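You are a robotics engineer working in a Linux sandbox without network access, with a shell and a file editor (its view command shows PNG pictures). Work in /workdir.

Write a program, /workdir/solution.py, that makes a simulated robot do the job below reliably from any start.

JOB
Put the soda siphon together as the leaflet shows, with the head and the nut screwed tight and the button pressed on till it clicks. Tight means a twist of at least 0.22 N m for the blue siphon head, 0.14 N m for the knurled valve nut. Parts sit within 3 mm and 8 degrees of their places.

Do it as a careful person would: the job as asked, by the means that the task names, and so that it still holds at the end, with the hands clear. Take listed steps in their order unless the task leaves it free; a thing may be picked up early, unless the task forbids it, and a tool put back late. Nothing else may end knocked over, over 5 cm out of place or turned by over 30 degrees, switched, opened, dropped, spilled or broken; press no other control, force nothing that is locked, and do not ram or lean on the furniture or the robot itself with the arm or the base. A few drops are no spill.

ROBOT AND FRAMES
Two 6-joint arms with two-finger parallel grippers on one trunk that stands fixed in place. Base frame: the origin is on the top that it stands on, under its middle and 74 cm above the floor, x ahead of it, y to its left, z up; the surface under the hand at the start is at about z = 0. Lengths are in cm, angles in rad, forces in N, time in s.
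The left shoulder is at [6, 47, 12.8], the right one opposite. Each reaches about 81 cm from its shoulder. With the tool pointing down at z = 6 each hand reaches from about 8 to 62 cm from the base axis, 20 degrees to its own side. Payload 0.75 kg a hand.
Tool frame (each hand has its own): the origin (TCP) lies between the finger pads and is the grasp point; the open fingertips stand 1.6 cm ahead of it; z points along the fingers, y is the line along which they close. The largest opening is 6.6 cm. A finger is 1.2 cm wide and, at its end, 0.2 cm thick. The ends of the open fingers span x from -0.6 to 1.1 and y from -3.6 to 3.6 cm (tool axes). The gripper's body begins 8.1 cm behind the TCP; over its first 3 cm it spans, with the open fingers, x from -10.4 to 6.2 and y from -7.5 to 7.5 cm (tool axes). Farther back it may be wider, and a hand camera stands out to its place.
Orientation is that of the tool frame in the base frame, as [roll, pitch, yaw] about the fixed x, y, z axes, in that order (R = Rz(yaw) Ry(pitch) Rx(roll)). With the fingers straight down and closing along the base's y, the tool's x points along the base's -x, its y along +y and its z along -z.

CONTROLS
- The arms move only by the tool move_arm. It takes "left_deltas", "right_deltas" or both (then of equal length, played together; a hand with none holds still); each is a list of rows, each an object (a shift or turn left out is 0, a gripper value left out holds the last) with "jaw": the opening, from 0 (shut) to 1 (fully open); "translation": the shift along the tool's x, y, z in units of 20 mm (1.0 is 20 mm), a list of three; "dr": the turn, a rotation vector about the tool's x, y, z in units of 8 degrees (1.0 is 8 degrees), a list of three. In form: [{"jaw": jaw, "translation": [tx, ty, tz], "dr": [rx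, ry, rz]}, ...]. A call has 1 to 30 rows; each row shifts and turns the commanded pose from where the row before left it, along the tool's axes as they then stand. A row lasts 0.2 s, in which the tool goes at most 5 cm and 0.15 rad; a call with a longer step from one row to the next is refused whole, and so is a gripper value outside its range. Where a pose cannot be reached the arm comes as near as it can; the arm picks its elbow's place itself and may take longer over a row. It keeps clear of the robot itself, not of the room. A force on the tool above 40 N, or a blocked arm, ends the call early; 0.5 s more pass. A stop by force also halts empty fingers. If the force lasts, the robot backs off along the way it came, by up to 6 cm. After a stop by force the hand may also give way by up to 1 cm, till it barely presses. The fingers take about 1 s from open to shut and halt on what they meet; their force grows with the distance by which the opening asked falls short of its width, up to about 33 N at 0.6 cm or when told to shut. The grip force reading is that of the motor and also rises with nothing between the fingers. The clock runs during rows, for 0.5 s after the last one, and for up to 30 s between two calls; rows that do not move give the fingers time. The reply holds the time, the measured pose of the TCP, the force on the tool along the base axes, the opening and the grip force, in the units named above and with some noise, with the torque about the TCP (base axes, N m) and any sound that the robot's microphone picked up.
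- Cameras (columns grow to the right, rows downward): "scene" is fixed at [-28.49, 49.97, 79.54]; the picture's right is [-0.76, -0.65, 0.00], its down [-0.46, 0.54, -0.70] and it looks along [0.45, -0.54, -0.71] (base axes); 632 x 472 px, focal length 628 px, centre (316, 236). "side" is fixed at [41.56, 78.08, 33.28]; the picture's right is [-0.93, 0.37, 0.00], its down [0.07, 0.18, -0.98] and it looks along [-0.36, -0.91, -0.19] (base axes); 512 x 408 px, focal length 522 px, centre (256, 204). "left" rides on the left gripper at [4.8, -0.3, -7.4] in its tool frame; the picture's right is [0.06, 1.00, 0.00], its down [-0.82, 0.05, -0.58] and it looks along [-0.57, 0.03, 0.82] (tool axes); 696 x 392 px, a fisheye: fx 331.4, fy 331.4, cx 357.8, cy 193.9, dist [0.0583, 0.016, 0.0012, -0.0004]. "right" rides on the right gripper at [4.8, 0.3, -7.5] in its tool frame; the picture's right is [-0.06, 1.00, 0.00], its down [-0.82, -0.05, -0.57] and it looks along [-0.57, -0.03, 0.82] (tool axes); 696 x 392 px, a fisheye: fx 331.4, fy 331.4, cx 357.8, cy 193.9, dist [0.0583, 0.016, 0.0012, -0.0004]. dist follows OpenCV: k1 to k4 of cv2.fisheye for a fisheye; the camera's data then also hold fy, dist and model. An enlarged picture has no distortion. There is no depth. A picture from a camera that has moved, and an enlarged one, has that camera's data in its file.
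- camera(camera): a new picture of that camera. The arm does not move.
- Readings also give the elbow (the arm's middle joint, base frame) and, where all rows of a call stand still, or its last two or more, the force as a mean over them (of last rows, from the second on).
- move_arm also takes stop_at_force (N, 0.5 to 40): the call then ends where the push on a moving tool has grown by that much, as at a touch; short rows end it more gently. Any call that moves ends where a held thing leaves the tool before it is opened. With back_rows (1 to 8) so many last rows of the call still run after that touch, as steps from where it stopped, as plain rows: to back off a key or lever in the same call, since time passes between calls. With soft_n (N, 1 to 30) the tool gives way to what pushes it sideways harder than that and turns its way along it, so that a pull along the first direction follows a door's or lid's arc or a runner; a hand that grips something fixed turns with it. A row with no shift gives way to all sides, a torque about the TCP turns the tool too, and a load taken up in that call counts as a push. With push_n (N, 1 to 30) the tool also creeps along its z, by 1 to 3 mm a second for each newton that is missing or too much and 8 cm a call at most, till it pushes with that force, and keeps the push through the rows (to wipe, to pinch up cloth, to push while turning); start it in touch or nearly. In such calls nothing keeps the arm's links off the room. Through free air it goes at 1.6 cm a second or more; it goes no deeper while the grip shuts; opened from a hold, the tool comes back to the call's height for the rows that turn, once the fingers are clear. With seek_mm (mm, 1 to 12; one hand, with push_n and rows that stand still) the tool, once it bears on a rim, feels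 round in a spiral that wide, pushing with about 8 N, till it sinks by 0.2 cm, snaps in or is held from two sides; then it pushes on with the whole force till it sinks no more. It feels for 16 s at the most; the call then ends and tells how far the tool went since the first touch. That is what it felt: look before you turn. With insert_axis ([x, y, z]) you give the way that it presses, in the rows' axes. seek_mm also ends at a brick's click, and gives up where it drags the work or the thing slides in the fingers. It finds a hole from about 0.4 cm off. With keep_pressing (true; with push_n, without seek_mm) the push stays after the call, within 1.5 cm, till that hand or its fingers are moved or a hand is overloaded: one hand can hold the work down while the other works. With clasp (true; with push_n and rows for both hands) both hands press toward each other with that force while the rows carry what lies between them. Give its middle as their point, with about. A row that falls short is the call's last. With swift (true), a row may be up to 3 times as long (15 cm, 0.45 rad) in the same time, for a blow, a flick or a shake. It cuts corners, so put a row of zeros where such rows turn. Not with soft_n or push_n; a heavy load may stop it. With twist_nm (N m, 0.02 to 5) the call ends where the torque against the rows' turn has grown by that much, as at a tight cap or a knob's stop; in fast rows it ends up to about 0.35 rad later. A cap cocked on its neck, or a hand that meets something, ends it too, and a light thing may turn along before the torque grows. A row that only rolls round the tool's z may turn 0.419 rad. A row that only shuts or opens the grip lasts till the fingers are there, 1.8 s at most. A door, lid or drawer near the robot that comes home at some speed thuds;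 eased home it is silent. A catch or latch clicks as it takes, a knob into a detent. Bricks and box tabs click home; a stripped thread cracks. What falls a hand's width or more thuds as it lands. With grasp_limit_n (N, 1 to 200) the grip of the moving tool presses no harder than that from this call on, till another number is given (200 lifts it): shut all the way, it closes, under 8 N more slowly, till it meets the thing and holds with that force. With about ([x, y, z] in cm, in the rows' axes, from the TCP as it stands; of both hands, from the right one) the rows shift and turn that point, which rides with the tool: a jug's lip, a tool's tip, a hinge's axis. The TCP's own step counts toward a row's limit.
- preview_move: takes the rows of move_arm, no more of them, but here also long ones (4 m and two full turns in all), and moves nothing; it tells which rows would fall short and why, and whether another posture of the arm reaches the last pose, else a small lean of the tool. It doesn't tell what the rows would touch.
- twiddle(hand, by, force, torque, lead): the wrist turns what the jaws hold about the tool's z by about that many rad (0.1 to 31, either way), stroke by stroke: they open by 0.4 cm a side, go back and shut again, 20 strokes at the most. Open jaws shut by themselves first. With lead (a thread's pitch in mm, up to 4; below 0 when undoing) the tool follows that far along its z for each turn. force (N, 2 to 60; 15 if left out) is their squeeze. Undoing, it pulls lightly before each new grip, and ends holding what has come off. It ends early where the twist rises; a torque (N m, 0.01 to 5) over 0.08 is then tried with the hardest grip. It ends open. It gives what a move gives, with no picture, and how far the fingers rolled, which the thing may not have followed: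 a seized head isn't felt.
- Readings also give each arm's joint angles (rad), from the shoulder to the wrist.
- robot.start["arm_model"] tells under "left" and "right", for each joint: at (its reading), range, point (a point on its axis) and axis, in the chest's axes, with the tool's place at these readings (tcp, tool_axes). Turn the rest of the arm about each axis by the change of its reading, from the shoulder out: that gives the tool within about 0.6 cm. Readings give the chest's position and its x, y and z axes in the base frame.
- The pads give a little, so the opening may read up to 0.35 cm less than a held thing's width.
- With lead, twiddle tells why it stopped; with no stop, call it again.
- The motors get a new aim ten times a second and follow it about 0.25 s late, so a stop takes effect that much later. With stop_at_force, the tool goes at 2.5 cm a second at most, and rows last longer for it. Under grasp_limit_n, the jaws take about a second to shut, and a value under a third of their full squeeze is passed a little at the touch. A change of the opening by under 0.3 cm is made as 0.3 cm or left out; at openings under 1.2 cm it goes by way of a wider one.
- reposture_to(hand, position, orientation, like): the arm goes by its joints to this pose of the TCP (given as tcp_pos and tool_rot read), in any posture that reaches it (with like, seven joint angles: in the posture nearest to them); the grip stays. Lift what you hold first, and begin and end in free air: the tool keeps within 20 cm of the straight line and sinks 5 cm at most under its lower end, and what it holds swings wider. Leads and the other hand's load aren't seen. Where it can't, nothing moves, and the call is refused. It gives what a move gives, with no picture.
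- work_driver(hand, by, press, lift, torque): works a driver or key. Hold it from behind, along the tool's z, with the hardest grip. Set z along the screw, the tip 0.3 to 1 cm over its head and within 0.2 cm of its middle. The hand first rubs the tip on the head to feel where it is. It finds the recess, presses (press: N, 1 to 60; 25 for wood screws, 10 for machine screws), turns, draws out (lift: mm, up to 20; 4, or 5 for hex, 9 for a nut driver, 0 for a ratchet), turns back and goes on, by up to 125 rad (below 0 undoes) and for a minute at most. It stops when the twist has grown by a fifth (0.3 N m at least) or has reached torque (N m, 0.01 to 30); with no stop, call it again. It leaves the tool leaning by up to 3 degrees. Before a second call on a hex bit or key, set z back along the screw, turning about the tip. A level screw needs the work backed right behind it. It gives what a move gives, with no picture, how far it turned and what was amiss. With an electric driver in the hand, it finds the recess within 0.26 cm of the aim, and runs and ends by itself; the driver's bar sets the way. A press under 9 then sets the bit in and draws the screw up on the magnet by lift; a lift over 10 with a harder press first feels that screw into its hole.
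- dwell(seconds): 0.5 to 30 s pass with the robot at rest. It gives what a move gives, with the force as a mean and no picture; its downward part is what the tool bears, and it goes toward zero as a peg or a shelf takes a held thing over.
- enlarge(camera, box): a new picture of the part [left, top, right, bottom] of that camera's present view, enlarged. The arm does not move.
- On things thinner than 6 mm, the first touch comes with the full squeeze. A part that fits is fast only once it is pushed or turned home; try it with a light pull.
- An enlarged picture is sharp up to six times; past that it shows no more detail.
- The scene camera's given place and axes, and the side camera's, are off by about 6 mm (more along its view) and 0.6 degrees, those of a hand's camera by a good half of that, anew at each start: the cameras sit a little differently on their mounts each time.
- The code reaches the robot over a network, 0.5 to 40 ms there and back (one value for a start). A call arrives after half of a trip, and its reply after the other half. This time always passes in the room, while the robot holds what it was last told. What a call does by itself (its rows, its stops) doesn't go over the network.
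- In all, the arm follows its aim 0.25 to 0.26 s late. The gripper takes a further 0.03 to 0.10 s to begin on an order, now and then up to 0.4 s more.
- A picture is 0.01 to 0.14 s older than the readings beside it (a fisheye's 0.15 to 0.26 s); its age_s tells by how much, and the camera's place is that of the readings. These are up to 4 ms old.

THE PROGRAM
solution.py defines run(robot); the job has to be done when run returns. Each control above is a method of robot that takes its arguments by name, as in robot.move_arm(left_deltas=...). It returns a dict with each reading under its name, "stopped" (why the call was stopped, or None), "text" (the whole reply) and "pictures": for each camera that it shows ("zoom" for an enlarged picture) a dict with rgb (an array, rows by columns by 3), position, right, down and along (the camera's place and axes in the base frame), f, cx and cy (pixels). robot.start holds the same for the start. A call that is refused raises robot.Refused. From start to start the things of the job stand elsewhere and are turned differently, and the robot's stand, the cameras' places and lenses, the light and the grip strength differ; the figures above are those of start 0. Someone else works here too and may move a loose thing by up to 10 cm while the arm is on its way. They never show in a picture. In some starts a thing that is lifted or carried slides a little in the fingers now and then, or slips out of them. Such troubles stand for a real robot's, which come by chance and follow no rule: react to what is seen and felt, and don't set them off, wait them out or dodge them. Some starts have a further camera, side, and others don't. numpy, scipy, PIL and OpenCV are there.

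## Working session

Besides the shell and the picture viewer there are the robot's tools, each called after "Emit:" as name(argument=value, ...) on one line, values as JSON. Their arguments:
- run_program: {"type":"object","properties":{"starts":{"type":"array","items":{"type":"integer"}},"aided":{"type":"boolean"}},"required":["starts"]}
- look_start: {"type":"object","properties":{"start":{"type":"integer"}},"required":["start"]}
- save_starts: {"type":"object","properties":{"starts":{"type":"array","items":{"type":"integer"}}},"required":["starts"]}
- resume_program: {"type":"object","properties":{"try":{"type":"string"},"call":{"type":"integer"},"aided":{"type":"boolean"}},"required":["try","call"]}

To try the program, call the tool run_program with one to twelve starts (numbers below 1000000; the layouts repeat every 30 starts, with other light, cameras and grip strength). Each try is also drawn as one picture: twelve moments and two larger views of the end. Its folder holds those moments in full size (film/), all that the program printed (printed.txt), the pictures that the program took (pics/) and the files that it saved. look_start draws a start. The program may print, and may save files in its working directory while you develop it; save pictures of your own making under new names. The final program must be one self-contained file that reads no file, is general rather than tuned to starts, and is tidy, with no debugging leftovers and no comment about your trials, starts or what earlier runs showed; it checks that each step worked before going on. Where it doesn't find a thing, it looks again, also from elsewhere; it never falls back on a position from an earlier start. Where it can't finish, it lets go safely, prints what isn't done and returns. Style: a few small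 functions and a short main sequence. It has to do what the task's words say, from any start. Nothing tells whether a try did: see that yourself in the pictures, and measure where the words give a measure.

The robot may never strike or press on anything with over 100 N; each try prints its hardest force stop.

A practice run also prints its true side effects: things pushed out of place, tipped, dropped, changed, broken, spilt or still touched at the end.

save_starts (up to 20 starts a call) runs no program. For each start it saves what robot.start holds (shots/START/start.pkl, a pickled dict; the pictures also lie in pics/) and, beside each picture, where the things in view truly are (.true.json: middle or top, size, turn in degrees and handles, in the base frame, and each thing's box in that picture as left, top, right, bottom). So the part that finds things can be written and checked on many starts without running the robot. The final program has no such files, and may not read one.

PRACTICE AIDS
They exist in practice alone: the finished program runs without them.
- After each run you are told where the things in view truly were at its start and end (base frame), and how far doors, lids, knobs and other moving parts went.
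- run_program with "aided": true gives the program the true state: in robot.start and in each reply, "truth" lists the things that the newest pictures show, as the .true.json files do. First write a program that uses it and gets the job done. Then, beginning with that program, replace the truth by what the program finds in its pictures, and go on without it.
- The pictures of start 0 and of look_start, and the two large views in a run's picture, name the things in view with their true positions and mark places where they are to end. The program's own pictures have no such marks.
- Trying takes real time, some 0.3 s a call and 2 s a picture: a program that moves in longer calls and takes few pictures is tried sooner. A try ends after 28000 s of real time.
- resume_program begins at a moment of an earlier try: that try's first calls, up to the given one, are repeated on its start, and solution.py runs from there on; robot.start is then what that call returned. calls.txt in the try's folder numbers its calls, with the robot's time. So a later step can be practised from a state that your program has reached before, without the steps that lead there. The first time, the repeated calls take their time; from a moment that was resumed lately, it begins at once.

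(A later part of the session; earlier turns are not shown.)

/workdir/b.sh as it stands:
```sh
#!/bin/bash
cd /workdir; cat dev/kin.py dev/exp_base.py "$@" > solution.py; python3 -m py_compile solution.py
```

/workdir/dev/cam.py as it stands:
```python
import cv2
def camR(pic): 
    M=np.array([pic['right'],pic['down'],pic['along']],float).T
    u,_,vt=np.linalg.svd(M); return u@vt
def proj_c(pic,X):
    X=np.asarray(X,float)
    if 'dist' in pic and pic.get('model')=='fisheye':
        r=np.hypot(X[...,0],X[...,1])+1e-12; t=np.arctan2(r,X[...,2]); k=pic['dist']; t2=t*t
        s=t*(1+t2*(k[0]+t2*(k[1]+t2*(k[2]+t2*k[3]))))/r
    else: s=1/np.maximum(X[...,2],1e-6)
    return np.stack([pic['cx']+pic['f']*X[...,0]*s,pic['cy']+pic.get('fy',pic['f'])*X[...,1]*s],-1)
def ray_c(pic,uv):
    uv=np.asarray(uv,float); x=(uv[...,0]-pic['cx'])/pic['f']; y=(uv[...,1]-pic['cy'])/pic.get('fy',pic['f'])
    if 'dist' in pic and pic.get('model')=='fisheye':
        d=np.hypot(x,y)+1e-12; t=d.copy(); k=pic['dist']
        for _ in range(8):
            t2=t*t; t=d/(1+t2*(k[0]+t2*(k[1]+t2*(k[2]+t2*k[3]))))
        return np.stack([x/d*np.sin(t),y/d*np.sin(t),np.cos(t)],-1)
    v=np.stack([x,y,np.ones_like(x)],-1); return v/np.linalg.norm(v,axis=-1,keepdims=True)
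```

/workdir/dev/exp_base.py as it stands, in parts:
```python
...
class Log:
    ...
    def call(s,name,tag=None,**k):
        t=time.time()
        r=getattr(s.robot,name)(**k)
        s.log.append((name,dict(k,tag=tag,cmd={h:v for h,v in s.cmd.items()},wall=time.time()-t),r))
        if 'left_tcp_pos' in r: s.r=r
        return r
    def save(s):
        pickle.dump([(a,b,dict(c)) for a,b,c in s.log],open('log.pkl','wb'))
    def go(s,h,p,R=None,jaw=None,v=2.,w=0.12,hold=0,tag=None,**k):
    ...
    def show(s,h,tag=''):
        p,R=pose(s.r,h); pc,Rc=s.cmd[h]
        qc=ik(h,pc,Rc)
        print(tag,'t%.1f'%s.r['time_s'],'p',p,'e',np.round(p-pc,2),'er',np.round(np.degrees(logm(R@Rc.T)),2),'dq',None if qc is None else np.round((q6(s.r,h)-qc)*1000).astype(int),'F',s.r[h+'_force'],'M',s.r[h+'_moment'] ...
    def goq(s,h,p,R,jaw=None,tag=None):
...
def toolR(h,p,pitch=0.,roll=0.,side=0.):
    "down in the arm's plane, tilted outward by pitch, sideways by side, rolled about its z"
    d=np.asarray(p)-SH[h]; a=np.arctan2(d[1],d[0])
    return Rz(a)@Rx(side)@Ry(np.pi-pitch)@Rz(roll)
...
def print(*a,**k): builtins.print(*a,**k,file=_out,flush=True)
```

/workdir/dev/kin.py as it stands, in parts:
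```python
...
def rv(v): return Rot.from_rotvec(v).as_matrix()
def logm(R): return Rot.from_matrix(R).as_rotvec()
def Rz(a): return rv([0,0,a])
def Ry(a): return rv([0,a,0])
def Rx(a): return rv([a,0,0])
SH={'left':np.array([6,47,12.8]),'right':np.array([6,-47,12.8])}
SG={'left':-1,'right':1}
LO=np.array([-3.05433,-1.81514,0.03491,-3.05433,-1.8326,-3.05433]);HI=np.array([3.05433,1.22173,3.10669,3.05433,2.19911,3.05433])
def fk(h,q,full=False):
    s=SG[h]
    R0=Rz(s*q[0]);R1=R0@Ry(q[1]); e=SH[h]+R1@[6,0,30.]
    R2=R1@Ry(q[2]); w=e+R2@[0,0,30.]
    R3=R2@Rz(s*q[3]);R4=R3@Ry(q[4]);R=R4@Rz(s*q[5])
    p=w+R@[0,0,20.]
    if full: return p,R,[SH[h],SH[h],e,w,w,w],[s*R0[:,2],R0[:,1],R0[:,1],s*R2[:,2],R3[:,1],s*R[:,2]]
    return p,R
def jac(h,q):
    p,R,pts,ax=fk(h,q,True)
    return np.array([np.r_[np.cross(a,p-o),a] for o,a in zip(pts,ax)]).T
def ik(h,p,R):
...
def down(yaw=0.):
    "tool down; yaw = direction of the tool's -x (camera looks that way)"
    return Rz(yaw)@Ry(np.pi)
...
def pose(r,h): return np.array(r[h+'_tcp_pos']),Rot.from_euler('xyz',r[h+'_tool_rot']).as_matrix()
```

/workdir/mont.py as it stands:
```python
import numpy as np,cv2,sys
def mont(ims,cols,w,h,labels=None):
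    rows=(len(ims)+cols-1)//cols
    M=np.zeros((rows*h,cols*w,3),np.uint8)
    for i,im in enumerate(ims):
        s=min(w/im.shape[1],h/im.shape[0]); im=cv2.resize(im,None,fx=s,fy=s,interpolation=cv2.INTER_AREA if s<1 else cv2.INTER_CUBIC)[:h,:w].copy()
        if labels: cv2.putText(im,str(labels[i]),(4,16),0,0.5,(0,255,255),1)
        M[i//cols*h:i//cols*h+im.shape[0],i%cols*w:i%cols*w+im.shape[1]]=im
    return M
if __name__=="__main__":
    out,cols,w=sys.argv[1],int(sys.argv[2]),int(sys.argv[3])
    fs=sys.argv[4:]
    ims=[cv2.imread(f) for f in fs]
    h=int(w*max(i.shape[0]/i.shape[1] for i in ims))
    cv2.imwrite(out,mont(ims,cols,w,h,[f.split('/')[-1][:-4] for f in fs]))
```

```bash
cd /workdir; python3 ba.py runs/006_start10 2>/dev/null; cat > fitk.py <<'E'
import sys,pickle,numpy as np
exec(open('dev/kin.py').read());exec(open('dev/cam.py').read())
from scipy.optimize import least_squares
np.set_printoptions(precision=2,suppress=True,linewidth=200)
def gravt(h,q):
    p,R,pts,ax=fk(h,q,True)
    ms=[(0.8,(pts[1]+pts[2])/2,1),(0.8,(pts[2]+pts[3])/2,2),(0.9,pts[3]+R@[-1,0,8],5)]
    return np.array([sum(m*9.81*np.cross(c-pts[j],[0,0,-1])@ax[j] for m,c,k in ms if k>=j)/100 for j in range(6)])
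for run in sys.argv[1:]:
    V=[v for v in pickle.load(open(run+'/ba.pkl','rb')) if v['n']>150]
    for v in V:
        v['qr']=ik(v['h'],*v['tool']); v['g']=gravt(v['h'],v['qr']); v['e']=ik(v['h'],*v['cmd'])-v['qr']
    mount={}
    for h in SH:
        mount[h]=(np.mean([v['tool'][1].T@(v['pic']['position']-v['tool'][0]) for v in V if v['h']==h],0),Rot.from_matrix([v['tool'][1].T@camR(v['pic']) for v in V if v['h']==h]).mean().as_matrix())
    for v in V:
        Rt=camR(v['pic'])@mount[v['h']][1].T; v['qr']=ik(v['h'],v['pic']['position']-Rt@mount[v['h']][0],Rt)
    for mode in ['off','off+g','off+g+b','off+g+base']:
        def res(x):
            out=[]
            for v in V:
                h=v['h'];y=x[4:34] if h=='left' else x[34:]
                q=v['qr']+np.radians(y[:6]+('g' in mode)*y[6:12]*v['g']+('+b'==mode[-2:])*y[18:24]*np.sign(v['g']))
                p,R=fk(h,q); c=p+R@(mount[h][0]+y[12:15]); Rc=R@rv(np.radians(y[15:18]))@mount[h][1]
                if 'base' in mode: Rb=rv(np.radians(y[24:27])); c=SH[h]+Rb@(c-SH[h])+y[27:30]; Rc=Rb@Rc
                G=Rz(np.radians(x[0])); ct=G@v['c']*(1+x[3]/100)+[x[1],x[2],0]
                out.append(np.r_[(ct-c)*10,np.degrees(logm(G@v['R']@Rc.T))*6])
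            return np.r_[np.ravel(out),x*0.5]
        s=least_squares(res,np.zeros(64),loss='soft_l1'); r=s.fun[:-64].reshape(-1,6)
        print(run,mode,'rms mm',np.sqrt((r[:,:3]**2).mean(0)),'deg',np.sqrt((r[:,3:]**2).mean(0))/6,'gauge',s.x[:4])
        for y in (s.x[4:34],s.x[34:]): print('   off',y[:6],'g',y[6:12],'mount',y[12:18],y[18:24] if mode[-2:]=='+b' else y[24:] if 'base' in mode else '')
E
python3 fitk.py runs/006_start9 runs/006_start10
```

```text
0 32943 0.5117005384165438 mm
1 3464 0.24936981689916748 mm
2 3501 0.2342711196596199 mm
runs/006_start9 off rms mm [0.44 0.48 0.54] deg [0.09 0.09 0.13] gauge [ 0.3   0.14 -0.74  1.01]
   off [ 0.56  0.27 -0.64  0.   -0.81  0.  ] g [-0. -0.  0. -0. -0. -0.] mount [-0.18  0.38  0.21  0.22 -0.15 -0.03] 
   off [-0.32 -0.09  0.05 -0.95  1.88 -1.57] g [-0. -0. -0.  0.  0.  0.] mount [ 0.36 -0.25 -0.56  0.02  0.23 -1.52] 
runs/006_start9 off+g rms mm [0.46 0.48 0.5 ] deg [0.08 0.08 0.13] gauge [ 0.31  0.14 -0.73  1.01]
   off [ 0.56  0.24 -1.21 -0.02 -0.75  0.  ] g [-0.    0.    0.15 -0.12 -0.55  0.15] mount [-0.18  0.37  0.2   0.25 -0.14 -0.03] 
   off [-0.32 -0.01 -0.73 -0.93  1.91 -1.57] g [-0.   -0.01  0.19  0.03  0.01  0.5 ] mount [ 0.37 -0.25 -0.55  0.04  0.22 -1.53] 
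runs/006_start9 off+g+b rms mm [0.48 0.46 0.49] deg [0.08 0.07 0.13] gauge [ 0.31  0.13 -0.73  1.02]
   off [ 0.56  0.12 -0.64 -0.02 -0.73  0.  ] g [ 0.    0.    0.17  0.21 -0.46  0.21] mount [-0.18  0.37  0.19  0.25 -0.15 -0.03] [ 0.    0.12 -0.64 -0.06 -0.03 -0.  ]
   off [-0.31 -0.01 -0.34 -0.94  1.92 -1.56] g [ 0.   -0.01  0.18  0.09 -0.3   0.33] mount [ 0.37 -0.25 -0.54  0.04  0.22 -1.52] [ 0.   -0.01 -0.34 -0.01  0.06  0.01]
runs/006_start9 off+g+base rms mm [0.43 0.45 0.46] deg [0.07 0.07 0.12] gauge [ 0.33  0.05 -0.44  0.99]
   off [ 0.29  0.28 -1.15 -0.05 -0.72  0.02] g [ 0.    0.02  0.17  0.24 -0.49  0.53] mount [-0.18  0.36  0.26  0.25 -0.11 -0.05] [-0.32 -0.07 -0.29 -0.08  0.2   0.01]
   off [-0.17 -0.12 -0.25 -0.66  1.92 -1.57] g [-0.   -0.02  0.05 -0.21  0.04  0.56] mount [ 0.38 -0.26 -0.61  0.05  0.21 -1.52] [-0.32 -0.18 -0.17  0.03  0.23 -0.06]
runs/006_start10 off rms mm [0.78 0.47 0.9 ] deg [0.07 0.07 0.08] gauge [-0.32 -0.83  0.3   5.14]
   off [-0.85 -1.    1.3   1.65 -1.23  1.46] g [-0.  0. -0.  0.  0.  0.] mount [ 0.24  0.12  0.43 -0.04 -0.39 -1.48] 
   off [-1.45 -0.69  0.41  4.89 -1.13 -1.56] g [ 0.  0.  0. -0.  0. -0.] mount [-0.44  0.24  0.65  0.45  0.37 -1.6 ] 
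runs/006_start10 off+g rms mm [0.81 0.48 0.79] deg [0.06 0.07 0.08] gauge [-0.3  -0.84  0.29  5.1 ]
   off [-0.85 -1.2   2.16  1.68 -1.32  1.47] g [-0.    0.03 -0.23 -0.24  0.51 -0.32] mount [ 0.27  0.1   0.45 -0.04 -0.34 -1.49] 
   off [-1.43 -0.63  0.33  4.9  -1.1  -1.56] g [ 0.   -0.01  0.01  0.09  0.26  0.79] mount [-0.45  0.24  0.67  0.46  0.36 -1.6 ] 
runs/006_start10 off+g+b rms mm [0.8  0.48 0.76] deg [0.06 0.07 0.08] gauge [-0.28 -0.86  0.3   5.12]
   off [-0.83 -0.64  1.25  1.67 -0.69  1.  ] g [ 0.    0.04 -0.31 -0.21  0.59 -0.32] mount [ 0.27  0.14  0.44 -0.03 -0.31 -1.01] [ 0.   -0.64  1.25 -0.01 -0.69 -1.  ]
   off [-1.41 -0.31  0.27  4.9  -1.06 -1.56] g [-0.   -0.01 -0.06  0.16  0.15  0.35] mount [-0.45  0.24  0.68  0.46  0.37 -1.6 ] [ 0.   -0.31  0.27 -0.01  0.02  0.03]
runs/006_start10 off+g+base rms mm [0.52 0.39 0.44] deg [0.06 0.06 0.07] gauge [ 0.08 -0.72 -0.05  5.39]
   off [-0.36  0.49 -0.41  1.82 -1.16  1.72] g [ 0.    0.05  0.05 -0.24  0.16 -0.01] mount [-0.01  0.05  0.33  0.05  0.06 -1.72] [-0.71 -0.41  0.36  0.29  0.61 -0.01]
   off [-0.53 -0.34 -0.15  4.89 -1.19 -1.57] g [ 0.   -0.02  0.05 -0.09  0.26  0.6 ] mount [-0.44  0.25  0.72  0.47  0.36 -1.62] [-0.17  0.09 -0.53  0.4  -0.55  0.21]
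```

```bash
cd /workdir
cat > fitl.py <<'E'
import sys,pickle,numpy as np
exec(open('dev/kin.py').read())
np.set_printoptions(precision=2,suppress=True,linewidth=200)
def gravt(h,q):
    p,R,pts,ax=fk(h,q,True)
    ms=[(0.8,(pts[1]+pts[2])/2,1),(0.8,(pts[2]+pts[3])/2,2),(0.9,pts[3]+R@[-1,0,8],5)]
    return np.array([sum(m*9.81*np.cross(c-pts[j],[0,0,-1])@ax[j] for m,c,k in ms if k>=j)/100 for j in range(6)])
for run in sys.argv[1:]:
  log=pickle.load(open(run+'/log.pkl','rb'))
  for h in SH:
    E=[];T=[];D=[];G=[];qp=None
    for i,(n,k,r) in enumerate(log):
        if n=='move_arm' and h+'_deltas' in k and log[i+1][0]=='camera':
            q=ik(h,*pose(r,h));qc=ik(h,*k['cmd'][h]);J=jac(h,q);J[:3]/=100
            w=np.r_[r.get(h+'_mean force',r[h+'_force']),r[h+'_moment']]
            if qp is not None: E.append((qc-q)*1000);T.append(J.T@w);D.append(np.sign(qc-qp)*(abs(qc-qp)>.04));G.append(gravt(h,q))
            qp=qc
    E,T,D,G=map(np.array,(E,T,D,G));print(run,h)
    for j in range(6):
        A=np.c_[T[:,j],G[:,j],np.ones(len(E))];c=np.linalg.lstsq(A,E[:,j],rcond=None)[0]
        m=D[:,j]!=0;B=np.c_[D[:,j],G[:,j],D[:,j]*abs(G[:,j]),np.ones(len(E))][m];d=np.linalg.lstsq(B,E[m,j],rcond=None)[0]
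        print(' j',j,'e=tau,g,1:',c,'res %.1f'%np.std(E[:,j]-A@c),'| e=dir,g,dir*g,1:',d,'res %.1f'%np.std(E[m,j]-B@d),'tau amp %.2f'%np.std(T[:,j]),'g %.1f+-%.1f'%(G[:,j].mean(),G[:,j].std()))
E
python3 fitl.py runs/006_start9 runs/006_start10
```

```text
runs/006_start9 left
 j 0 e=tau,g,1: [ -2.9   0.  -10. ] res 4.0 | e=dir,g,dir*g,1: [ 1.5   0.    0.   -9.47] res 4.1 tau amp 0.60 g 0.0+-0.0
 j 1 e=tau,g,1: [  0.87   2.71 -21.87] res 10.5 | e=dir,g,dir*g,1: [11.37 -2.69  0.65  1.3 ] res 3.6 tau amp 0.85 g 4.5+-1.8
 j 2 e=tau,g,1: [ -1.61 -14.83  52.94] res 4.3 | e=dir,g,dir*g,1: [-26.16 -15.6    8.59  54.81] res 4.0 tau amp 4.00 g 3.9+-0.2
 j 3 e=tau,g,1: [ -1.36 -11.2   11.91] res 2.8 | e=dir,g,dir*g,1: [ 0.75 -2.79  8.63 11.81] res 2.3 tau amp 0.29 g -0.0+-0.1
 j 4 e=tau,g,1: [  0.12 -12.49   1.38] res 4.8 | e=dir,g,dir*g,1: [ 1.94  6.5  11.08 -0.03] res 4.0 tau amp 2.51 g 0.1+-0.2
 j 5 e=tau,g,1: [-62.13  -7.07  -8.06] res 7.2 | e=dir,g,dir*g,1: [  3.22 -14.04  55.53  -8.06] res 6.4 tau amp 0.05 g -0.0+-0.0
runs/006_start9 right
 j 0 e=tau,g,1: [-33.33   0.   -87.91] res 67.5 | e=dir,g,dir*g,1: [ 33.5    0.     0.   -91.47] res 62.5 tau amp 0.52 g 0.0+-0.0
 j 1 e=tau,g,1: [ -16.77   -8.76 -161.78] res 79.7 | e=dir,g,dir*g,1: [ 107.87  -17.92  -13.85 -117.39] res 57.7 tau amp 1.02 g 5.3+-1.4
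 j 2 e=tau,g,1: [  -2.17 -379.07 1637.34] res 83.1 | e=dir,g,dir*g,1: [-152.42 -432.08   48.33 1832.71] res 74.0 tau amp 3.74 g 3.8+-0.2
 j 3 e=tau,g,1: [ 67.18   5.3  104.73] res 48.7 | e=dir,g,dir*g,1: [ -7.39  41.81 169.26 102.25] res 50.8 tau amp 0.27 g 0.1+-0.1
 j 4 e=tau,g,1: [ -6.44  79.08 -97.75] res 58.1 | e=dir,g,dir*g,1: [  15.68   41.59 -141.39 -103.22] res 57.6 tau amp 2.50 g 0.0+-0.1
 j 5 e=tau,g,1: [  78.   -979.19   62.01] res 123.1 | e=dir,g,dir*g,1: [    6.44 -1074.     325.57    59.97] res 122.5 tau amp 0.05 g -0.0+-0.0
runs/006_start10 left
 j 0 e=tau,g,1: [-0.93  0.   -8.41] res 5.4 | e=dir,g,dir*g,1: [ 1.33  0.    0.   -8.5 ] res 5.6 tau amp 0.58 g 0.0+-0.0
 j 1 e=tau,g,1: [  2.66   1.53 -18.66] res 9.7 | e=dir,g,dir*g,1: [11.4  -3.03  0.58  2.26] res 2.6 tau amp 1.07 g 4.5+-1.8
 j 2 e=tau,g,1: [-1.58 -2.5   7.21] res 3.7 | e=dir,g,dir*g,1: [ 1.44 -4.46  1.63 13.96] res 3.2 tau amp 4.50 g 3.9+-0.2
 j 3 e=tau,g,1: [-0.71 -6.98 12.36] res 4.3 | e=dir,g,dir*g,1: [ 0.25  8.17 21.12 12.25] res 3.4 tau amp 0.30 g -0.0+-0.1
 j 4 e=tau,g,1: [  0.24 -20.97  -0.02] res 4.3 | e=dir,g,dir*g,1: [ 1.28 -9.07  7.98 -0.65] res 4.0 tau amp 2.74 g 0.1+-0.2
 j 5 e=tau,g,1: [-55.19 -36.5   -7.87] res 5.8 | e=dir,g,dir*g,1: [  2.4  -48.77  66.85  -7.37] res 4.9 tau amp 0.04 g -0.0+-0.0
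runs/006_start10 right
 j 0 e=tau,g,1: [-1.82  0.   -4.49] res 3.3 | e=dir,g,dir*g,1: [ 1.54  0.    0.   -4.47] res 3.1 tau amp 0.49 g 0.0+-0.0
 j 1 e=tau,g,1: [  0.78   1.34 -12.55] res 10.2 | e=dir,g,dir*g,1: [11.75 -3.58  0.33  7.61] res 2.2 tau amp 1.25 g 4.1+-1.5
 j 2 e=tau,g,1: [-1.51 -3.23 10.3 ] res 3.2 | e=dir,g,dir*g,1: [-3.22 -7.75  2.71 26.51] res 2.8 tau amp 4.12 g 3.8+-0.2
 j 3 e=tau,g,1: [ -3.96 -16.11  10.02] res 3.8 | e=dir,g,dir*g,1: [  5.17 -12.23 -25.36   9.57] res 3.1 tau amp 0.33 g 0.0+-0.1
 j 4 e=tau,g,1: [ -0.37 -15.95  -0.05] res 2.6 | e=dir,g,dir*g,1: [  3.12 -13.38 -12.8   -0.96] res 2.4 tau amp 2.33 g 0.1+-0.2
 j 5 e=tau,g,1: [-56.2   50.57  -1.55] res 4.2 | e=dir,g,dir*g,1: [  1.5  -12.71 112.43  -2.18] res 3.3 tau amp 0.03 g -0.0+-0.0
```

```bash
cd /workdir; cat >> dev/exp_base.py <<'E'
def rep(L,h,p,R,tag=None):
    q=ik(h,p,R); L.cmd[h]=(np.array(p,float),R)
    return L.call('reposture_to',tag=tag,hand=h,position=[float(x) for x in p],orientation=[float(x) for x in Rot.from_matrix(R).as_euler('xyz')],like=[float(x) for x in np.insert(q,2,0)])
E
cat > dev/e3.py <<'E'
def run(robot):
    L=Log(robot)
    try:
        rng=np.random.default_rng(2)
        for h in ('left','right'):
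            s=-SG[h]; n=0
            while n<10:
                p=np.array([rng.uniform(14,27),s*rng.uniform(0,32),rng.uniform(24,33)]) if n<7 else np.array([rng.uniform(22,28),s*rng.uniform(44,52),rng.uniform(6,14)])
                R=toolR(h,p,rng.uniform(-0.2,0.5),rng.uniform(-1.2,1.2),rng.uniform(-0.15,0.15))
                q=ik(h,p,R)
                if q is None or (q<LO+.1).any() or (q>HI-.1).any() or q[2]<0.5: continue
                if n==7: rep(L,h,[26,s*47,30],down(0))
                t=L.r['time_s']
                try: r=rep(L,h,p,R,'rep')
                except robot.Refused as e: print('refused',e); n+=1; continue
                L.show(h,'rep %.1f'%(r['time_s']-t))
                if n==0: print(r['text'])
                for k in range(6):
                    d=rng.choice([-1,1],6)*rng.uniform(0.03,0.06,6)*[.6,1,1,1,1,1]
                    if k%2: d=-dd*rng.uniform(.8,1.2)
                    dd=d; q=q+d
                    L.goq(h,*fk(h,q),tag='small'); L.show(h,'small')
                p2,R2=fk(h,q); t=L.r['time_s']; r=rep(L,h,p2+[0,0,.1],R2,'tiny'); L.show(h,'tiny %.1f'%(r['time_s']-t))
                n+=1
            rep(L,h,np.array([26,s*47,30.]),down(0))
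            for j in (1,.75,.5,.25,.1,0):
                L.go(h,L.cmd[h][0],jaw=j,hold=4); L.show(h,'jaw'); L.call('camera',tag=f'jaw{j}',camera=h)
    finally: L.save()
E
./b.sh dev/e3.py
```

```text
(no output)
```

Emit:
run_program(starts=[9,4,17])

```text
start 9: the program ran to its end; ended at 243 s after 188 calls; force stops 0; side effects: pressed on wall left with the arm or base; picture: runs/007_start9/film.png
truly, at the start (base frame, cm): steel siphon bottle middle [8.9, 10.2, 8.8], turned 88.0 degrees; dip tube middle [21.0, 32.2, 9.2], turned -90.0 degrees; red neck seal middle [21.5, 18.6, 0.5], turned -153.0 degrees; brass valve pin middle [21.0, 25.8, 6.4], turned -90.0 degrees; blue siphon head middle [28.0, 9.5, 1.6], turned -85.0 degrees; knurled valve nut middle [18.6, 5.7, 0.9], turned 35.0 degrees; red thumb button middle [15.7, -4.1, 0.8], turned 11.0 degrees
truly, at the end (base frame, cm): steel siphon bottle middle [8.9, 10.2, 8.8], turned 88.0 degrees; dip tube middle [21.0, 32.2, 9.2], turned -90.0 degrees; red neck seal middle [21.5, 18.6, 0.5], turned -153.0 degrees; brass valve pin middle [21.0, 25.8, 6.4], turned -90.0 degrees; blue siphon head middle [28.0, 9.5, 1.6], turned -85.0 degrees; knurled valve nut middle [18.6, 5.7, 0.9], turned 35.0 degrees; red thumb button middle [15.7, -4.1, 0.8], turned 11.0 degrees

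start 4: the program ran to its end; ended at 238 s after 188 calls; force stops 0; side effects: none; picture: runs/007_start4/film.png
truly, at the start (base frame, cm): steel siphon bottle middle [25.4, 13.7, 8.8], turned -96.0 degrees; dip tube middle [16.0, 22.2, 9.2], turned -90.0 degrees; red neck seal middle [3.7, 9.8, 0.5], turned -59.0 degrees; brass valve pin middle [16.0, 15.8, 6.4], turned -90.0 degrees; blue siphon head middle [8.2, -27.7, 1.6], turned 131.0 degrees; knurled valve nut middle [-1.8, -32.0, 0.9], turned 92.0 degrees; red thumb button middle [19.3, -15.8, 0.8], turned 110.0 degrees; leaflet middle [43.5, 5.8, 13.3], turned -88.0 degrees
truly, at the end (base frame, cm): steel siphon bottle middle [25.4, 13.7, 8.8], turned -96.0 degrees; dip tube middle [16.0, 22.2, 9.2], turned -90.0 degrees; red neck seal middle [3.7, 9.8, 0.5], turned -59.0 degrees; brass valve pin middle [16.0, 15.8, 6.4], turned -90.0 degrees; blue siphon head middle [8.2, -27.7, 1.6], turned 131.0 degrees; knurled valve nut middle [-1.8, -32.0, 0.9], turned 92.0 degrees; red thumb button middle [19.3, -15.8, 0.8], turned 110.0 degrees

start 17: the program ran to its end; ended at 242 s after 188 calls; force stops 0; side effects: none; picture: runs/007_start17/film.png
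truly, at the start (base frame, cm): steel siphon bottle middle [13.3, 4.7, 8.8], turned 42.0 degrees; dip tube middle [21.0, 22.2, 9.2], turned -90.0 degrees; red neck seal middle [0.9, 25.8, 0.5], turned -36.0 degrees; brass valve pin middle [21.0, 15.8, 6.4], turned -90.0 degrees; blue siphon head middle [31.8, -6.0, 1.6], turned 19.0 degrees; knurled valve nut middle [5.6, -7.2, 0.9], turned 128.0 degrees; red thumb button middle [18.9, -20.4, 0.8], turned 117.0 degrees; leaflet middle [49.0, -18.1, 13.3], turned -88.0 degrees
truly, at the end (base frame, cm): steel siphon bottle middle [13.3, 4.7, 8.8], turned 42.0 degrees; dip tube middle [21.0, 22.2, 9.2], turned -90.0 degrees; red neck seal middle [0.9, 25.8, 0.5], turned -36.0 degrees; brass valve pin middle [21.0, 15.8, 6.4], turned -90.0 degrees; blue siphon head middle [31.8, -6.0, 1.6], turned 19.0 degrees; knurled valve nut middle [5.6, -7.2, 0.9], turned 128.0 degrees; red thumb button middle [18.9, -20.4, 0.8], turned 117.0 degrees; leaflet middle [49.0, -18.1, 13.3], turned -88.0 degrees
```

```bash
cd /workdir; sed -n 1,32p runs/007_start9/out.txt | cut -c1-170 | grep -v '^right\|^chest'; grep -n "refused\|STOP" runs/007*/out.txt; grep jaw runs/007_start9/out.txt | sed 's/.* o //' | tr '\n' ';'; cat > fitl.py <<'E'
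import sys,pickle,numpy as np
exec(open('dev/kin.py').read())
np.set_printoptions(precision=2,suppress=True,linewidth=200)
def gravt(h,q):
    p,R,pts,ax=fk(h,q,True)
    ms=[(0.8,(pts[1]+pts[2])/2,1),(0.8,(pts[2]+pts[3])/2,2),(0.9,pts[3]+R@[-1,0,8],5)]
    return np.array([sum(m*9.81*np.cross(c-pts[j],[0,0,-1])@ax[j] for m,c,k in ms if k>=j)/100 for j in range(6)])
for run in sys.argv[1:]:
  log=pickle.load(open(run+'/log.pkl','rb'))
  for h in SH:
    E=[];T=[];D=[];G=[];qp=None
    for i,(n,k,r) in enumerate(log):
        if k.get('hand')==h or h+'_deltas' in k:
            q=ik(h,*pose(r,h));qc=ik(h,*k['cmd'][h])
            if abs(qc-q).max()>.045: print('big',k['tag'],(qc-q)*1000,pose(r,h)[0],r[h+'_elbow'],r[h+'_force'])
            elif k['tag']=='small': E.append((qc-q)*1000);D.append(np.sign(qc-qp));G.append(gravt(h,q))
            qp=qc
    E,D,G=map(np.array,(E,D,G));print(run,h)
    for j in range(6):
        B=np.c_[D[:,j],G[:,j],D[:,j]*abs(G[:,j]),np.ones(len(E))] if j==1 else np.c_[D[:,j],G[:,j],np.ones(len(E))] if j in(2,4) else np.c_[D[:,j],np.ones(len(E))];d=np.linalg.lstsq(B,E[:,j],rcond=None)[0]
        print(' j',j,d,'res %.1f'%np.std(E[:,j]-B@d),end=';')
    print()
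E
python3 fitl.py runs/007*;  python3 mont.py v/a.jpg 3 600 $(ls runs/007_start9/pics/*_left.png | sed -n '2,7p')
```

```text
rep 2.1 t2.1 p [17.52  9.63 30.91] e [ 0.12  0.08 -0.42] er [0.74 0.23 0.53] dq [-4  3 13  1 -3  5] F [-3.8, 16.0, -10.9] M [-0.1, 0.02, -0.01] o 6.61 0.1
time_s: 2.1
left_tcp_pos: [17.52, 9.63, 30.91]
left_tool_rot: [3.11, -0.161, 1.642]
left_force: [-3.8, 16.0, -10.9]
left_moment: [-0.1, 0.02, -0.01]
left_opening: 6.61
left_gripper_force: 0.1
left_joint angles: [1.304, 0.281, 0.0, 0.927, -0.072, 2.084, -0.23]
left_elbow: [9.7, 33.5, 39.99]
small t3.4 p [16.62 10.85 31.09] e [ 0.18 -0.68 -1.39] er [1.57 0.51 0.11] dq [ -1  33   7   3 -11   4] F [5.2, -19.7, 10.1] M [-0.36, 0.01, -0.06] o 6.61 0.1
small t4.8 p [17.19  9.79 30.99] e [-0.14  0.1  -0.42] er [ 1.24  0.07 -0.27] dq [ 4  7  8 -6  6 -3] F [-5.7, 17.1, -10.8] M [0.39, 0.03, 0.03] o 6.61 0.0
small t6.1 p [17.52  9.79 30.82] e [ 0.08 -0.01 -0.44] er [ 0.45  0.4  -0.08] dq [-4  3 14  4 -8 -5] F [-3.9, 19.4, -14.4] M [-0.33, 0.03, -0.14] o 6.61 0.1
small t7.4 p [17.36  9.05 29.99] e [ 0.03 -0.64 -1.42] er [ 2.03  0.4  -0.06] dq [ 4 37  1 -1 -1  4] F [4.4, -21.0, 11.3] M [0.34, 0.01, 0.09] o 6.61 0.0
small t8.8 p [18.79 10.58 29.39] e [ 0.02 -0.17 -0.24] er [ 0.    0.08 -0.41] dq [ 0  4  1  0 -6 -7] F [-1.7, -1.4, 5.2] M [-0.33, 0.05, -0.1] o 6.61 0.1
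small t10.1 p [17.51  9.19 29.89] e [ 0.24 -0.46 -1.6 ] er [2.74 0.59 0.45] dq [-2 39  3 -3  8  3] F [0.8, 2.2, -6.3] M [0.36, -0.01, 0.08] o 6.61 0.2
tiny 0.7 t10.8 p [17.51  9.18 29.91] e [ 0.24 -0.47 -1.68] er [2.69 0.59 0.34] dq [-2 37  9 -3  3  4] F [0.6, 1.2, -6.9] M [0.21, -0.02, 0.07] o 6.61 0.1
rep 1.4 t12.2 p [22.16 15.63 31.46] e [ 0.1  -0.5  -0.98] er [ 1.82  0.95 -0.46] dq [ 3 34 -7  3  9 -8] F [4.4, -12.4, 9.5] M [0.35, 0.05, -0.03] o 6.61 0.1
small t13.6 p [21.94 16.86 29.5 ] e [-0.06  0.01  0.05] er [ 0.13 -0.09  0.04] dq [ 3  3 -3 -3  5  1] F [-2.3, 1.4, 0.6] M [-0.25, -0.23, 0.02] o 6.61 0.0
small t14.9 p [22.25 15.94 30.51] e [ 0.19 -0.3  -1.37] er [ 2.09  1.11 -0.04] dq [-1 30  8  1  3 -1] F [1.6, 0.1, -5.2] M [0.02, 0.1, -0.08] o 6.61 0.2
small t16.2 p [21.77 17.51 30.77] e [ 0.27 -0.48 -0.85] er [ 1.    0.69 -0.01] dq [-5 29 -2  5 -3 -4] F [6.8, -11.3, 5.6] M [-0.31, -0.07, -0.12] o 6.61 0.0
small t17.6 p [21.87 16.49 31.31] e [-0.18  0.22 -0.56] er [ 0.85  0.49 -0.12] dq [ 3  0 17  0  2 -1] F [-6.7, 9.5, -8.2] M [0.33, 0.08, 0.09] o 6.61 0.0
runs/007_start4/out.txt:170:STOPPED stopped in row 5 (right hand): the arm was blocked (upper arm on something outside); the commanded pose is now the measured one
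runs/007_start9/out.txt:138:STOPPED stopped in row 3 (right hand): the arm was blocked (upper arm on something outside); the commanded pose is now the measured one
runs/007_start9/out.txt:171:STOPPED stopped in row 5 (right hand): the arm was blocked (upper arm on something outside); the commanded pose is now the measured one
6.61 0.0;5.02 0.1;3.31 0.0;1.71 0.0;0.61 0.1;0.0 20.6;6.61 0.1;5.02 0.1;3.31 0.0;1.71 0.0;0.61 0.0;0.0 20.6;big small [ -2.07 -49.03  -1.97  -1.37  -5.73   1.1 ] [19.89  2.65 31.33] [12.18, 28.49, 36.4] [-1.8, 2.7, -11.4]
runs/007_start17 left
 j 0 [2.23 0.3 ] res 3.0; j 1 [ 7.31 -3.07  1.18 -1.36] res 3.5; j 2 [ 8.36 -0.46 -5.27] res 5.1; j 3 [ 1.87 -0.7 ] res 2.5; j 4 [ 2.71 -4.13  1.1 ] res 4.1; j 5 [1.91 1.08] res 4.4;
runs/007_start17 right
 j 0 [ 2.62 -0.36] res 3.2; j 1 [ 8.17 -3.24  1.1  -0.53] res 3.0; j 2 [ 6.8  -0.54 -4.71] res 3.2; j 3 [ 3.  -0.3] res 3.0; j 4 [ 4.24 -6.37  0.49] res 2.8; j 5 [ 1.8  -0.22] res 3.8;
big small [  4.83 -45.25  14.06  -3.83  -1.16  -4.78] [16.77 10.63 31.12] [9.31, 33.51, 40.0] [5.6, -20.7, 10.2]
big small [ -3.61 -46.71   5.31   3.7   -8.62   1.83] [18.11  1.07 28.91] [11.8, 27.81, 35.88] [7.8, -29.2, 15.7]
runs/007_start4 left
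 j 0 [ 2.33 -0.62] res 4.4; j 1 [11.44 -2.18  0.54 -4.23] res 3.9; j 2 [ 5.11 -6.82 17.96] res 6.5; j 3 [3.52 0.05] res 2.9; j 4 [ 3.99 -7.21  0.87] res 4.1; j 5 [ 2.12 -0.9 ] res 5.5;
runs/007_start4 right
 j 0 [2.27 1.36] res 5.6; j 1 [ 7.08 -2.47  1.74 -4.15] res 4.8; j 2 [ 6.3   0.57 -8.31] res 3.7; j 3 [2.52 0.54] res 3.2; j 4 [ 3.78 -3.72 -0.31] res 2.8; j 5 [2.67 0.44] res 4.5;
big small [ -3.04 -53.06  16.2    6.55 -12.22   4.19] [18.22  0.99 28.9 ] [11.89, 27.6, 35.7] [8.0, -28.2, 14.7]
big tiny [ -3.17 -47.51   7.29   7.41  -7.41   2.83] [18.21  1.04 29.02] [11.9, 27.71, 35.8] [7.5, -28.0, 14.0]
runs/007_start9 left
 j 0 [2.89 0.46] res 3.2; j 1 [ 9.58 -2.84  0.99 -1.25] res 3.8; j 2 [  5.53   1.72 -12.34] res 6.1; j 3 [2.26 0.56] res 3.1; j 4 [ 3.39 -5.44 -0.15] res 4.1; j 5 [2.75 0.01] res 4.6;
big small [ -4.15 -45.07  -4.1    8.27   2.64  -4.49] [20.56 -4.68 28.33] [9.99, -37.6, 41.62] [2.1, 4.7, -3.6]
big rep [ 14.32 -77.13  42.52 -15.56 -15.49  46.12] [ 15.92 -19.16  26.95] [4.37, -52.61, 42.8] [-1.0, -6.9, -8.3]
big small [   6.98 -116.57   45.02  -28.3   -18.99   52.47] [ 17.33 -18.27  29.  ] [4.29, -52.61, 42.81] [-3.8, 14.2, -2.7]
big small [ 25.06 -78.57  52.99 -19.96 -12.22  51.6 ] [ 16.24 -19.    27.35] [4.29, -52.61, 42.81] [5.3, 5.5, 4.9]
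big small [  2.79 -66.    40.86  -9.76 -13.99  44.81] [ 16.07 -18.83  27.11] [4.59, -51.41, 42.98] [-3.8, -9.2, -8.2]
big small [ 12.45 -92.4   48.02 -20.55 -12.68  39.7 ] [ 15.94 -18.73  26.74] [4.51, -52.09, 42.9] [5.2, 11.6, 8.2]
big small [  30.04 -120.3    12.2   -45.16   11.8    17.08] [ 16.11 -19.39  27.26] [4.4, -52.61, 42.81] [0.2, -3.7, -1.0]
big small [  18.15 -110.85   18.4   -40.96   17.34   18.69] [ 15.79 -18.23  24.84] [4.68, -51.3, 43.11] [0.0, 0.6, 7.1]
big tiny [ 10.1  -65.45   2.39 -13.13   2.05  16.03] [ 15.76 -19.4   25.69] [4.3, -52.62, 42.81] [-1.9, -4.2, -2.4]
big small [ -1.31 -46.32  10.42  -0.1   -9.67   3.47] [ 20.87 -12.15  23.98] [10.18, -37.19, 41.49] [6.9, 18.3, 6.4]
big rep [ 222.8  -356.04  165.76   38.79 -170.11 -428.65] [ 21.9  -27.69  26.54] [1.8, -52.21, 42.71] [3.1, -0.7, -0.4]
big small [ 222.65 -338.27  155.82   29.1  -183.12 -398.26] [ 22.82 -28.56  26.81] [2.21, -51.49, 42.8] [-6.7, -6.0, -9.8]
big small [ 217.36 -372.    175.28   47.04 -171.09 -426.38] [ 21.94 -27.37  26.42] [2.12, -51.99, 42.7] [7.5, 8.7, 8.1]
big small [ 245.69 -356.23  170.24   58.41 -196.79 -388.78] [ 24.01 -27.13  27.84] [2.3, -51.61, 42.79] [-3.9, -5.7, -4.6]
big small [ 216.98 -372.18  175.84   44.54 -159.34 -422.81] [ 21.81 -27.33  26.31] [1.9, -52.09, 42.7] [6.6, 8.0, 4.4]
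big small [ 242.18 -412.85  172.78   37.72 -166.55 -432.3 ] [ 21.95 -28.08  28.  ] [1.91, -52.19, 42.7] [3.2, 0.9, 7.9]
big small [ 235.91 -384.73  152.22   33.3  -151.51 -444.37] [ 21.91 -27.62  25.58] [2.02, -51.78, 42.7] [0.0, 2.1, 7.4]
big tiny [ 220.02 -369.72  128.46   30.76 -138.82 -371.38] [ 21.36 -27.59  25.32] [1.89, -52.19, 42.71] [-0.5, -2.9, -1.8]
runs/007_start9 right
 j 0 [2.94 0.71] res 3.5; j 1 [10.76 -2.82  1.08 -3.37] res 3.7; j 2 [ 6.1  -0.8  -2.82] res 4.8; j 3 [2.54 0.42] res 2.5; j 4 [ 4.84 -8.86  0.61] res 3.5; j 5 [2.55 1.12] res 4.8;
```

View /workdir/v/a.jpg

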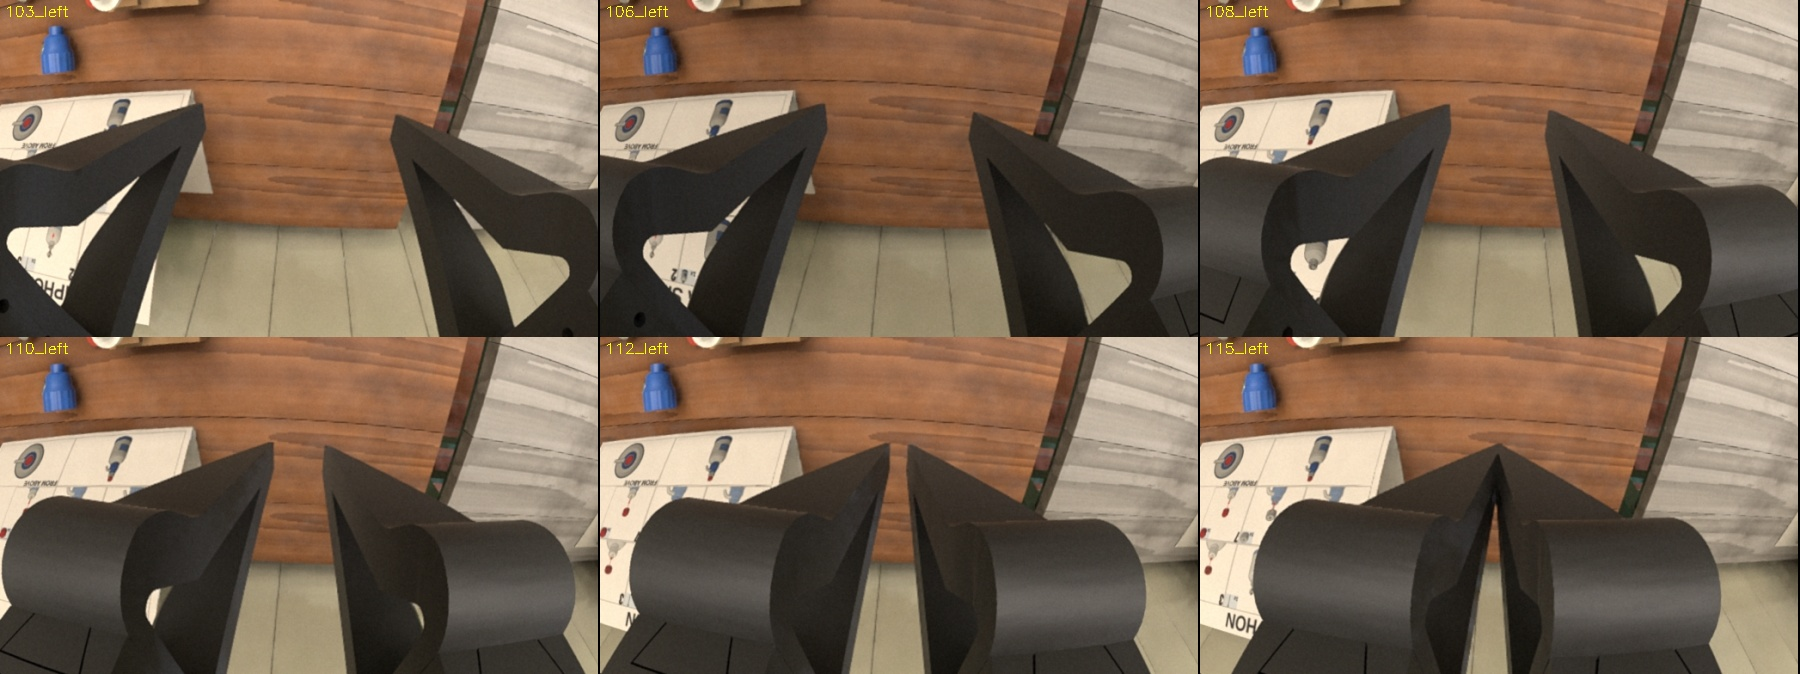

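```bash
cd /workdir
cat > design.py <<'E'
import sys,pickle,numpy as np
exec(open('dev/kin.py').read());exec(open('dev/cam.py').read())
np.set_printoptions(precision=2,suppress=True,linewidth=200)
d=pickle.load(open('shots/0/start.pkl','rb'));pic=d['pictures']['left']
Rm=np.array([[0,1,0],[-.82,0,-.574],[-.574,0,.82]]).T;cm=np.array([4.8,0,-7.4])
gx,gy=np.meshgrid(np.arange(-6,37,4.),np.arange(-38,39,4.));G=np.c_[gx.ravel(),gy.ravel(),0*gx.ravel()]
G=G[np.hypot(G[:,0],G[:,1])>6]
def toolR(h,p,pitch=0.,roll=0.,side=0.):
    d=np.asarray(p)-SH[h]; a=np.arctan2(d[1],d[0]); return Rz(a)@Rx(side)@Ry(np.pi-pitch)@Rz(roll)
def cam(h,q,y):
    p,R=fk(h,q+y[:6]);return p+R@(cm+y[6:9]),R@rv(y[9:12])@Rm
def view(h,q):
    c,R=cam(h,q,np.zeros(12));X=(G-c)@R;uv=proj_c(pic,X);u=uv[:,0]-358;v=uv[:,1]
    vis=(abs(u)<320)&(v>10)&((v<110+.35*np.maximum(abs(u)-130,0))|((abs(u)<105)&(v<380)))&(np.linalg.norm(X,axis=1)<1.7*c[2])
    J=np.zeros((len(G),2,12))
    for k in range(12):
        y=np.zeros(12);y[k]=1e-5;c2,R2=cam(h,q,y);dd=X@R2.T
        J[:,:,k]=((c2-dd*(c2[2]/dd[:,2])[:,None])-G)[:,:2]/1e-5
    return vis,J
rng=np.random.default_rng(0);C=[]
while len(C)<500:
    p=np.array([rng.uniform(10,26),rng.uniform(4,36),rng.uniform(24,33)])
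    R=toolR('left',p,rng.uniform(-0.7,0.6),rng.uniform(-2.6,2.6),rng.uniform(-0.55,0.55));q=ik('left',p,R)
    if q is None or (q<LO+.15).any() or (q>HI-.15).any() or q[2]<0.6: continue
    _,_,pts,_=fk('left',q,True)
    if pts[2][1]>47.5: continue
    body=p+np.array([[x,y,z] for x in(-10.4,6.2) for y in(-7.5,7.5) for z in(-8,-11)])@R.T
    if body[:,2].min()<26 or np.hypot(body[:,0]+4,body[:,1]).min()<12 or body[:,0].max()>38: continue
    q=np.round(q,2);a=view('left',q);b=view('right',q)
    if a[0].sum()>45: C.append((q,a,b))
W=[]
for z in (2,20,26):
  for p in ([20,15,z],[10,15,z],[25,25,z]):
    for roll in (-1.5,0,1.5):
        q=ik('left',p,toolR('left',p,0,roll));J=jac('left',q);W.append(np.r_[J[:3]*10,J[3:]*57*3])
W=np.vstack(W)
def score(S,show=False):
    n=len(S);N=24+12*n;H=np.diag(np.r_[np.tile([1/.03**2]*6+[1/.1**2]*3+[1/.006**2]*3,2),[1/.0006**2]*(12*n)])
    A=np.zeros((len(G),2,N));cnt=np.zeros(len(G));w=1/.06**2
    for i,k in enumerate(S):
        for s in (0,1):
            vis,J=C[k][1+s];idx=np.r_[12*s+np.arange(12),24+12*i+6*s+np.arange(6)];Jv=np.concatenate([J,J[:,:,:6]],2)*vis[:,None,None]
            H[np.ix_(idx,idx)]+=w*np.einsum('nak,nal->kl',Jv,Jv);A[:,:,idx]+=Jv;cnt+=vis
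    B=(A/np.sqrt(np.maximum(cnt,1))[:,None,None]).reshape(-1,N);H-=w*B.T@B
    P=np.linalg.inv(H);e=np.sqrt(np.einsum('ij,jk,ik->i',W,P[:6,:6],W).reshape(-1,6).mean(0))
    if show: print('mm',e[:3],'deg',e[3:]/3,'cover',np.bincount(cnt.astype(int)))
    return (e**2).sum()+(np.maximum(0,3-cnt)**2).mean()*4
S=list(range(8))
for it in range(2):
    for i in range(8):
        S[i]=min(rng.choice(500,200,False).tolist()+[S[i]],key=lambda k:score(S[:i]+[k]+S[i+1:]))
    print(score(S,True))
S.sort(key=lambda k:C[k][0][5])
for k in S: print(list(map(float,C[k][0])),fk('left',C[k][0])[0])
E
time python3 design.py
```

```text
mm [0.16 0.23 0.23] deg [0.03 0.03 0.2 ] cover [ 0  0  0 24 30 26 22 30 38 18 18 10]
0.5163991438288287
mm [0.16 0.22 0.23] deg [0.03 0.03 0.2 ] cover [ 0  0  0 12 24 26 38 32 26 20 18  8  4  6  2]
0.49708918917364453
[1.26, -0.07, 1.58, -0.38, 1.2, -2.38] [25.46  9.02 28.13]
[1.26, 0.19, 1.29, -0.23, 1.48, -1.82] [24.08  5.55 24.7 ]
[1.01, -0.18, 1.74, -0.1, 1.79, -0.4] [21.69 25.69 24.24]
[1.31, 0.22, 0.98, 0.19, 1.82, -0.08] [13.46  4.84 32.11]
[1.18, -0.17, 1.61, 0.56, 1.21, 1.08] [11.91  6.55 32.5 ]
[1.07, 0.26, 1.18, 0.48, 1.68, 1.65] [18.78  4.53 26.39]
[1.31, 0.4, 0.91, -0.02, 1.94, 2.0] [17.71  4.56 25.95]
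[0.92, 0.35, 1.11, 0.48, 2.04, 2.36] [22.77 11.38 25.52]
real	0m11.179s
user	0m18.373s
sys	0m2.671s
```

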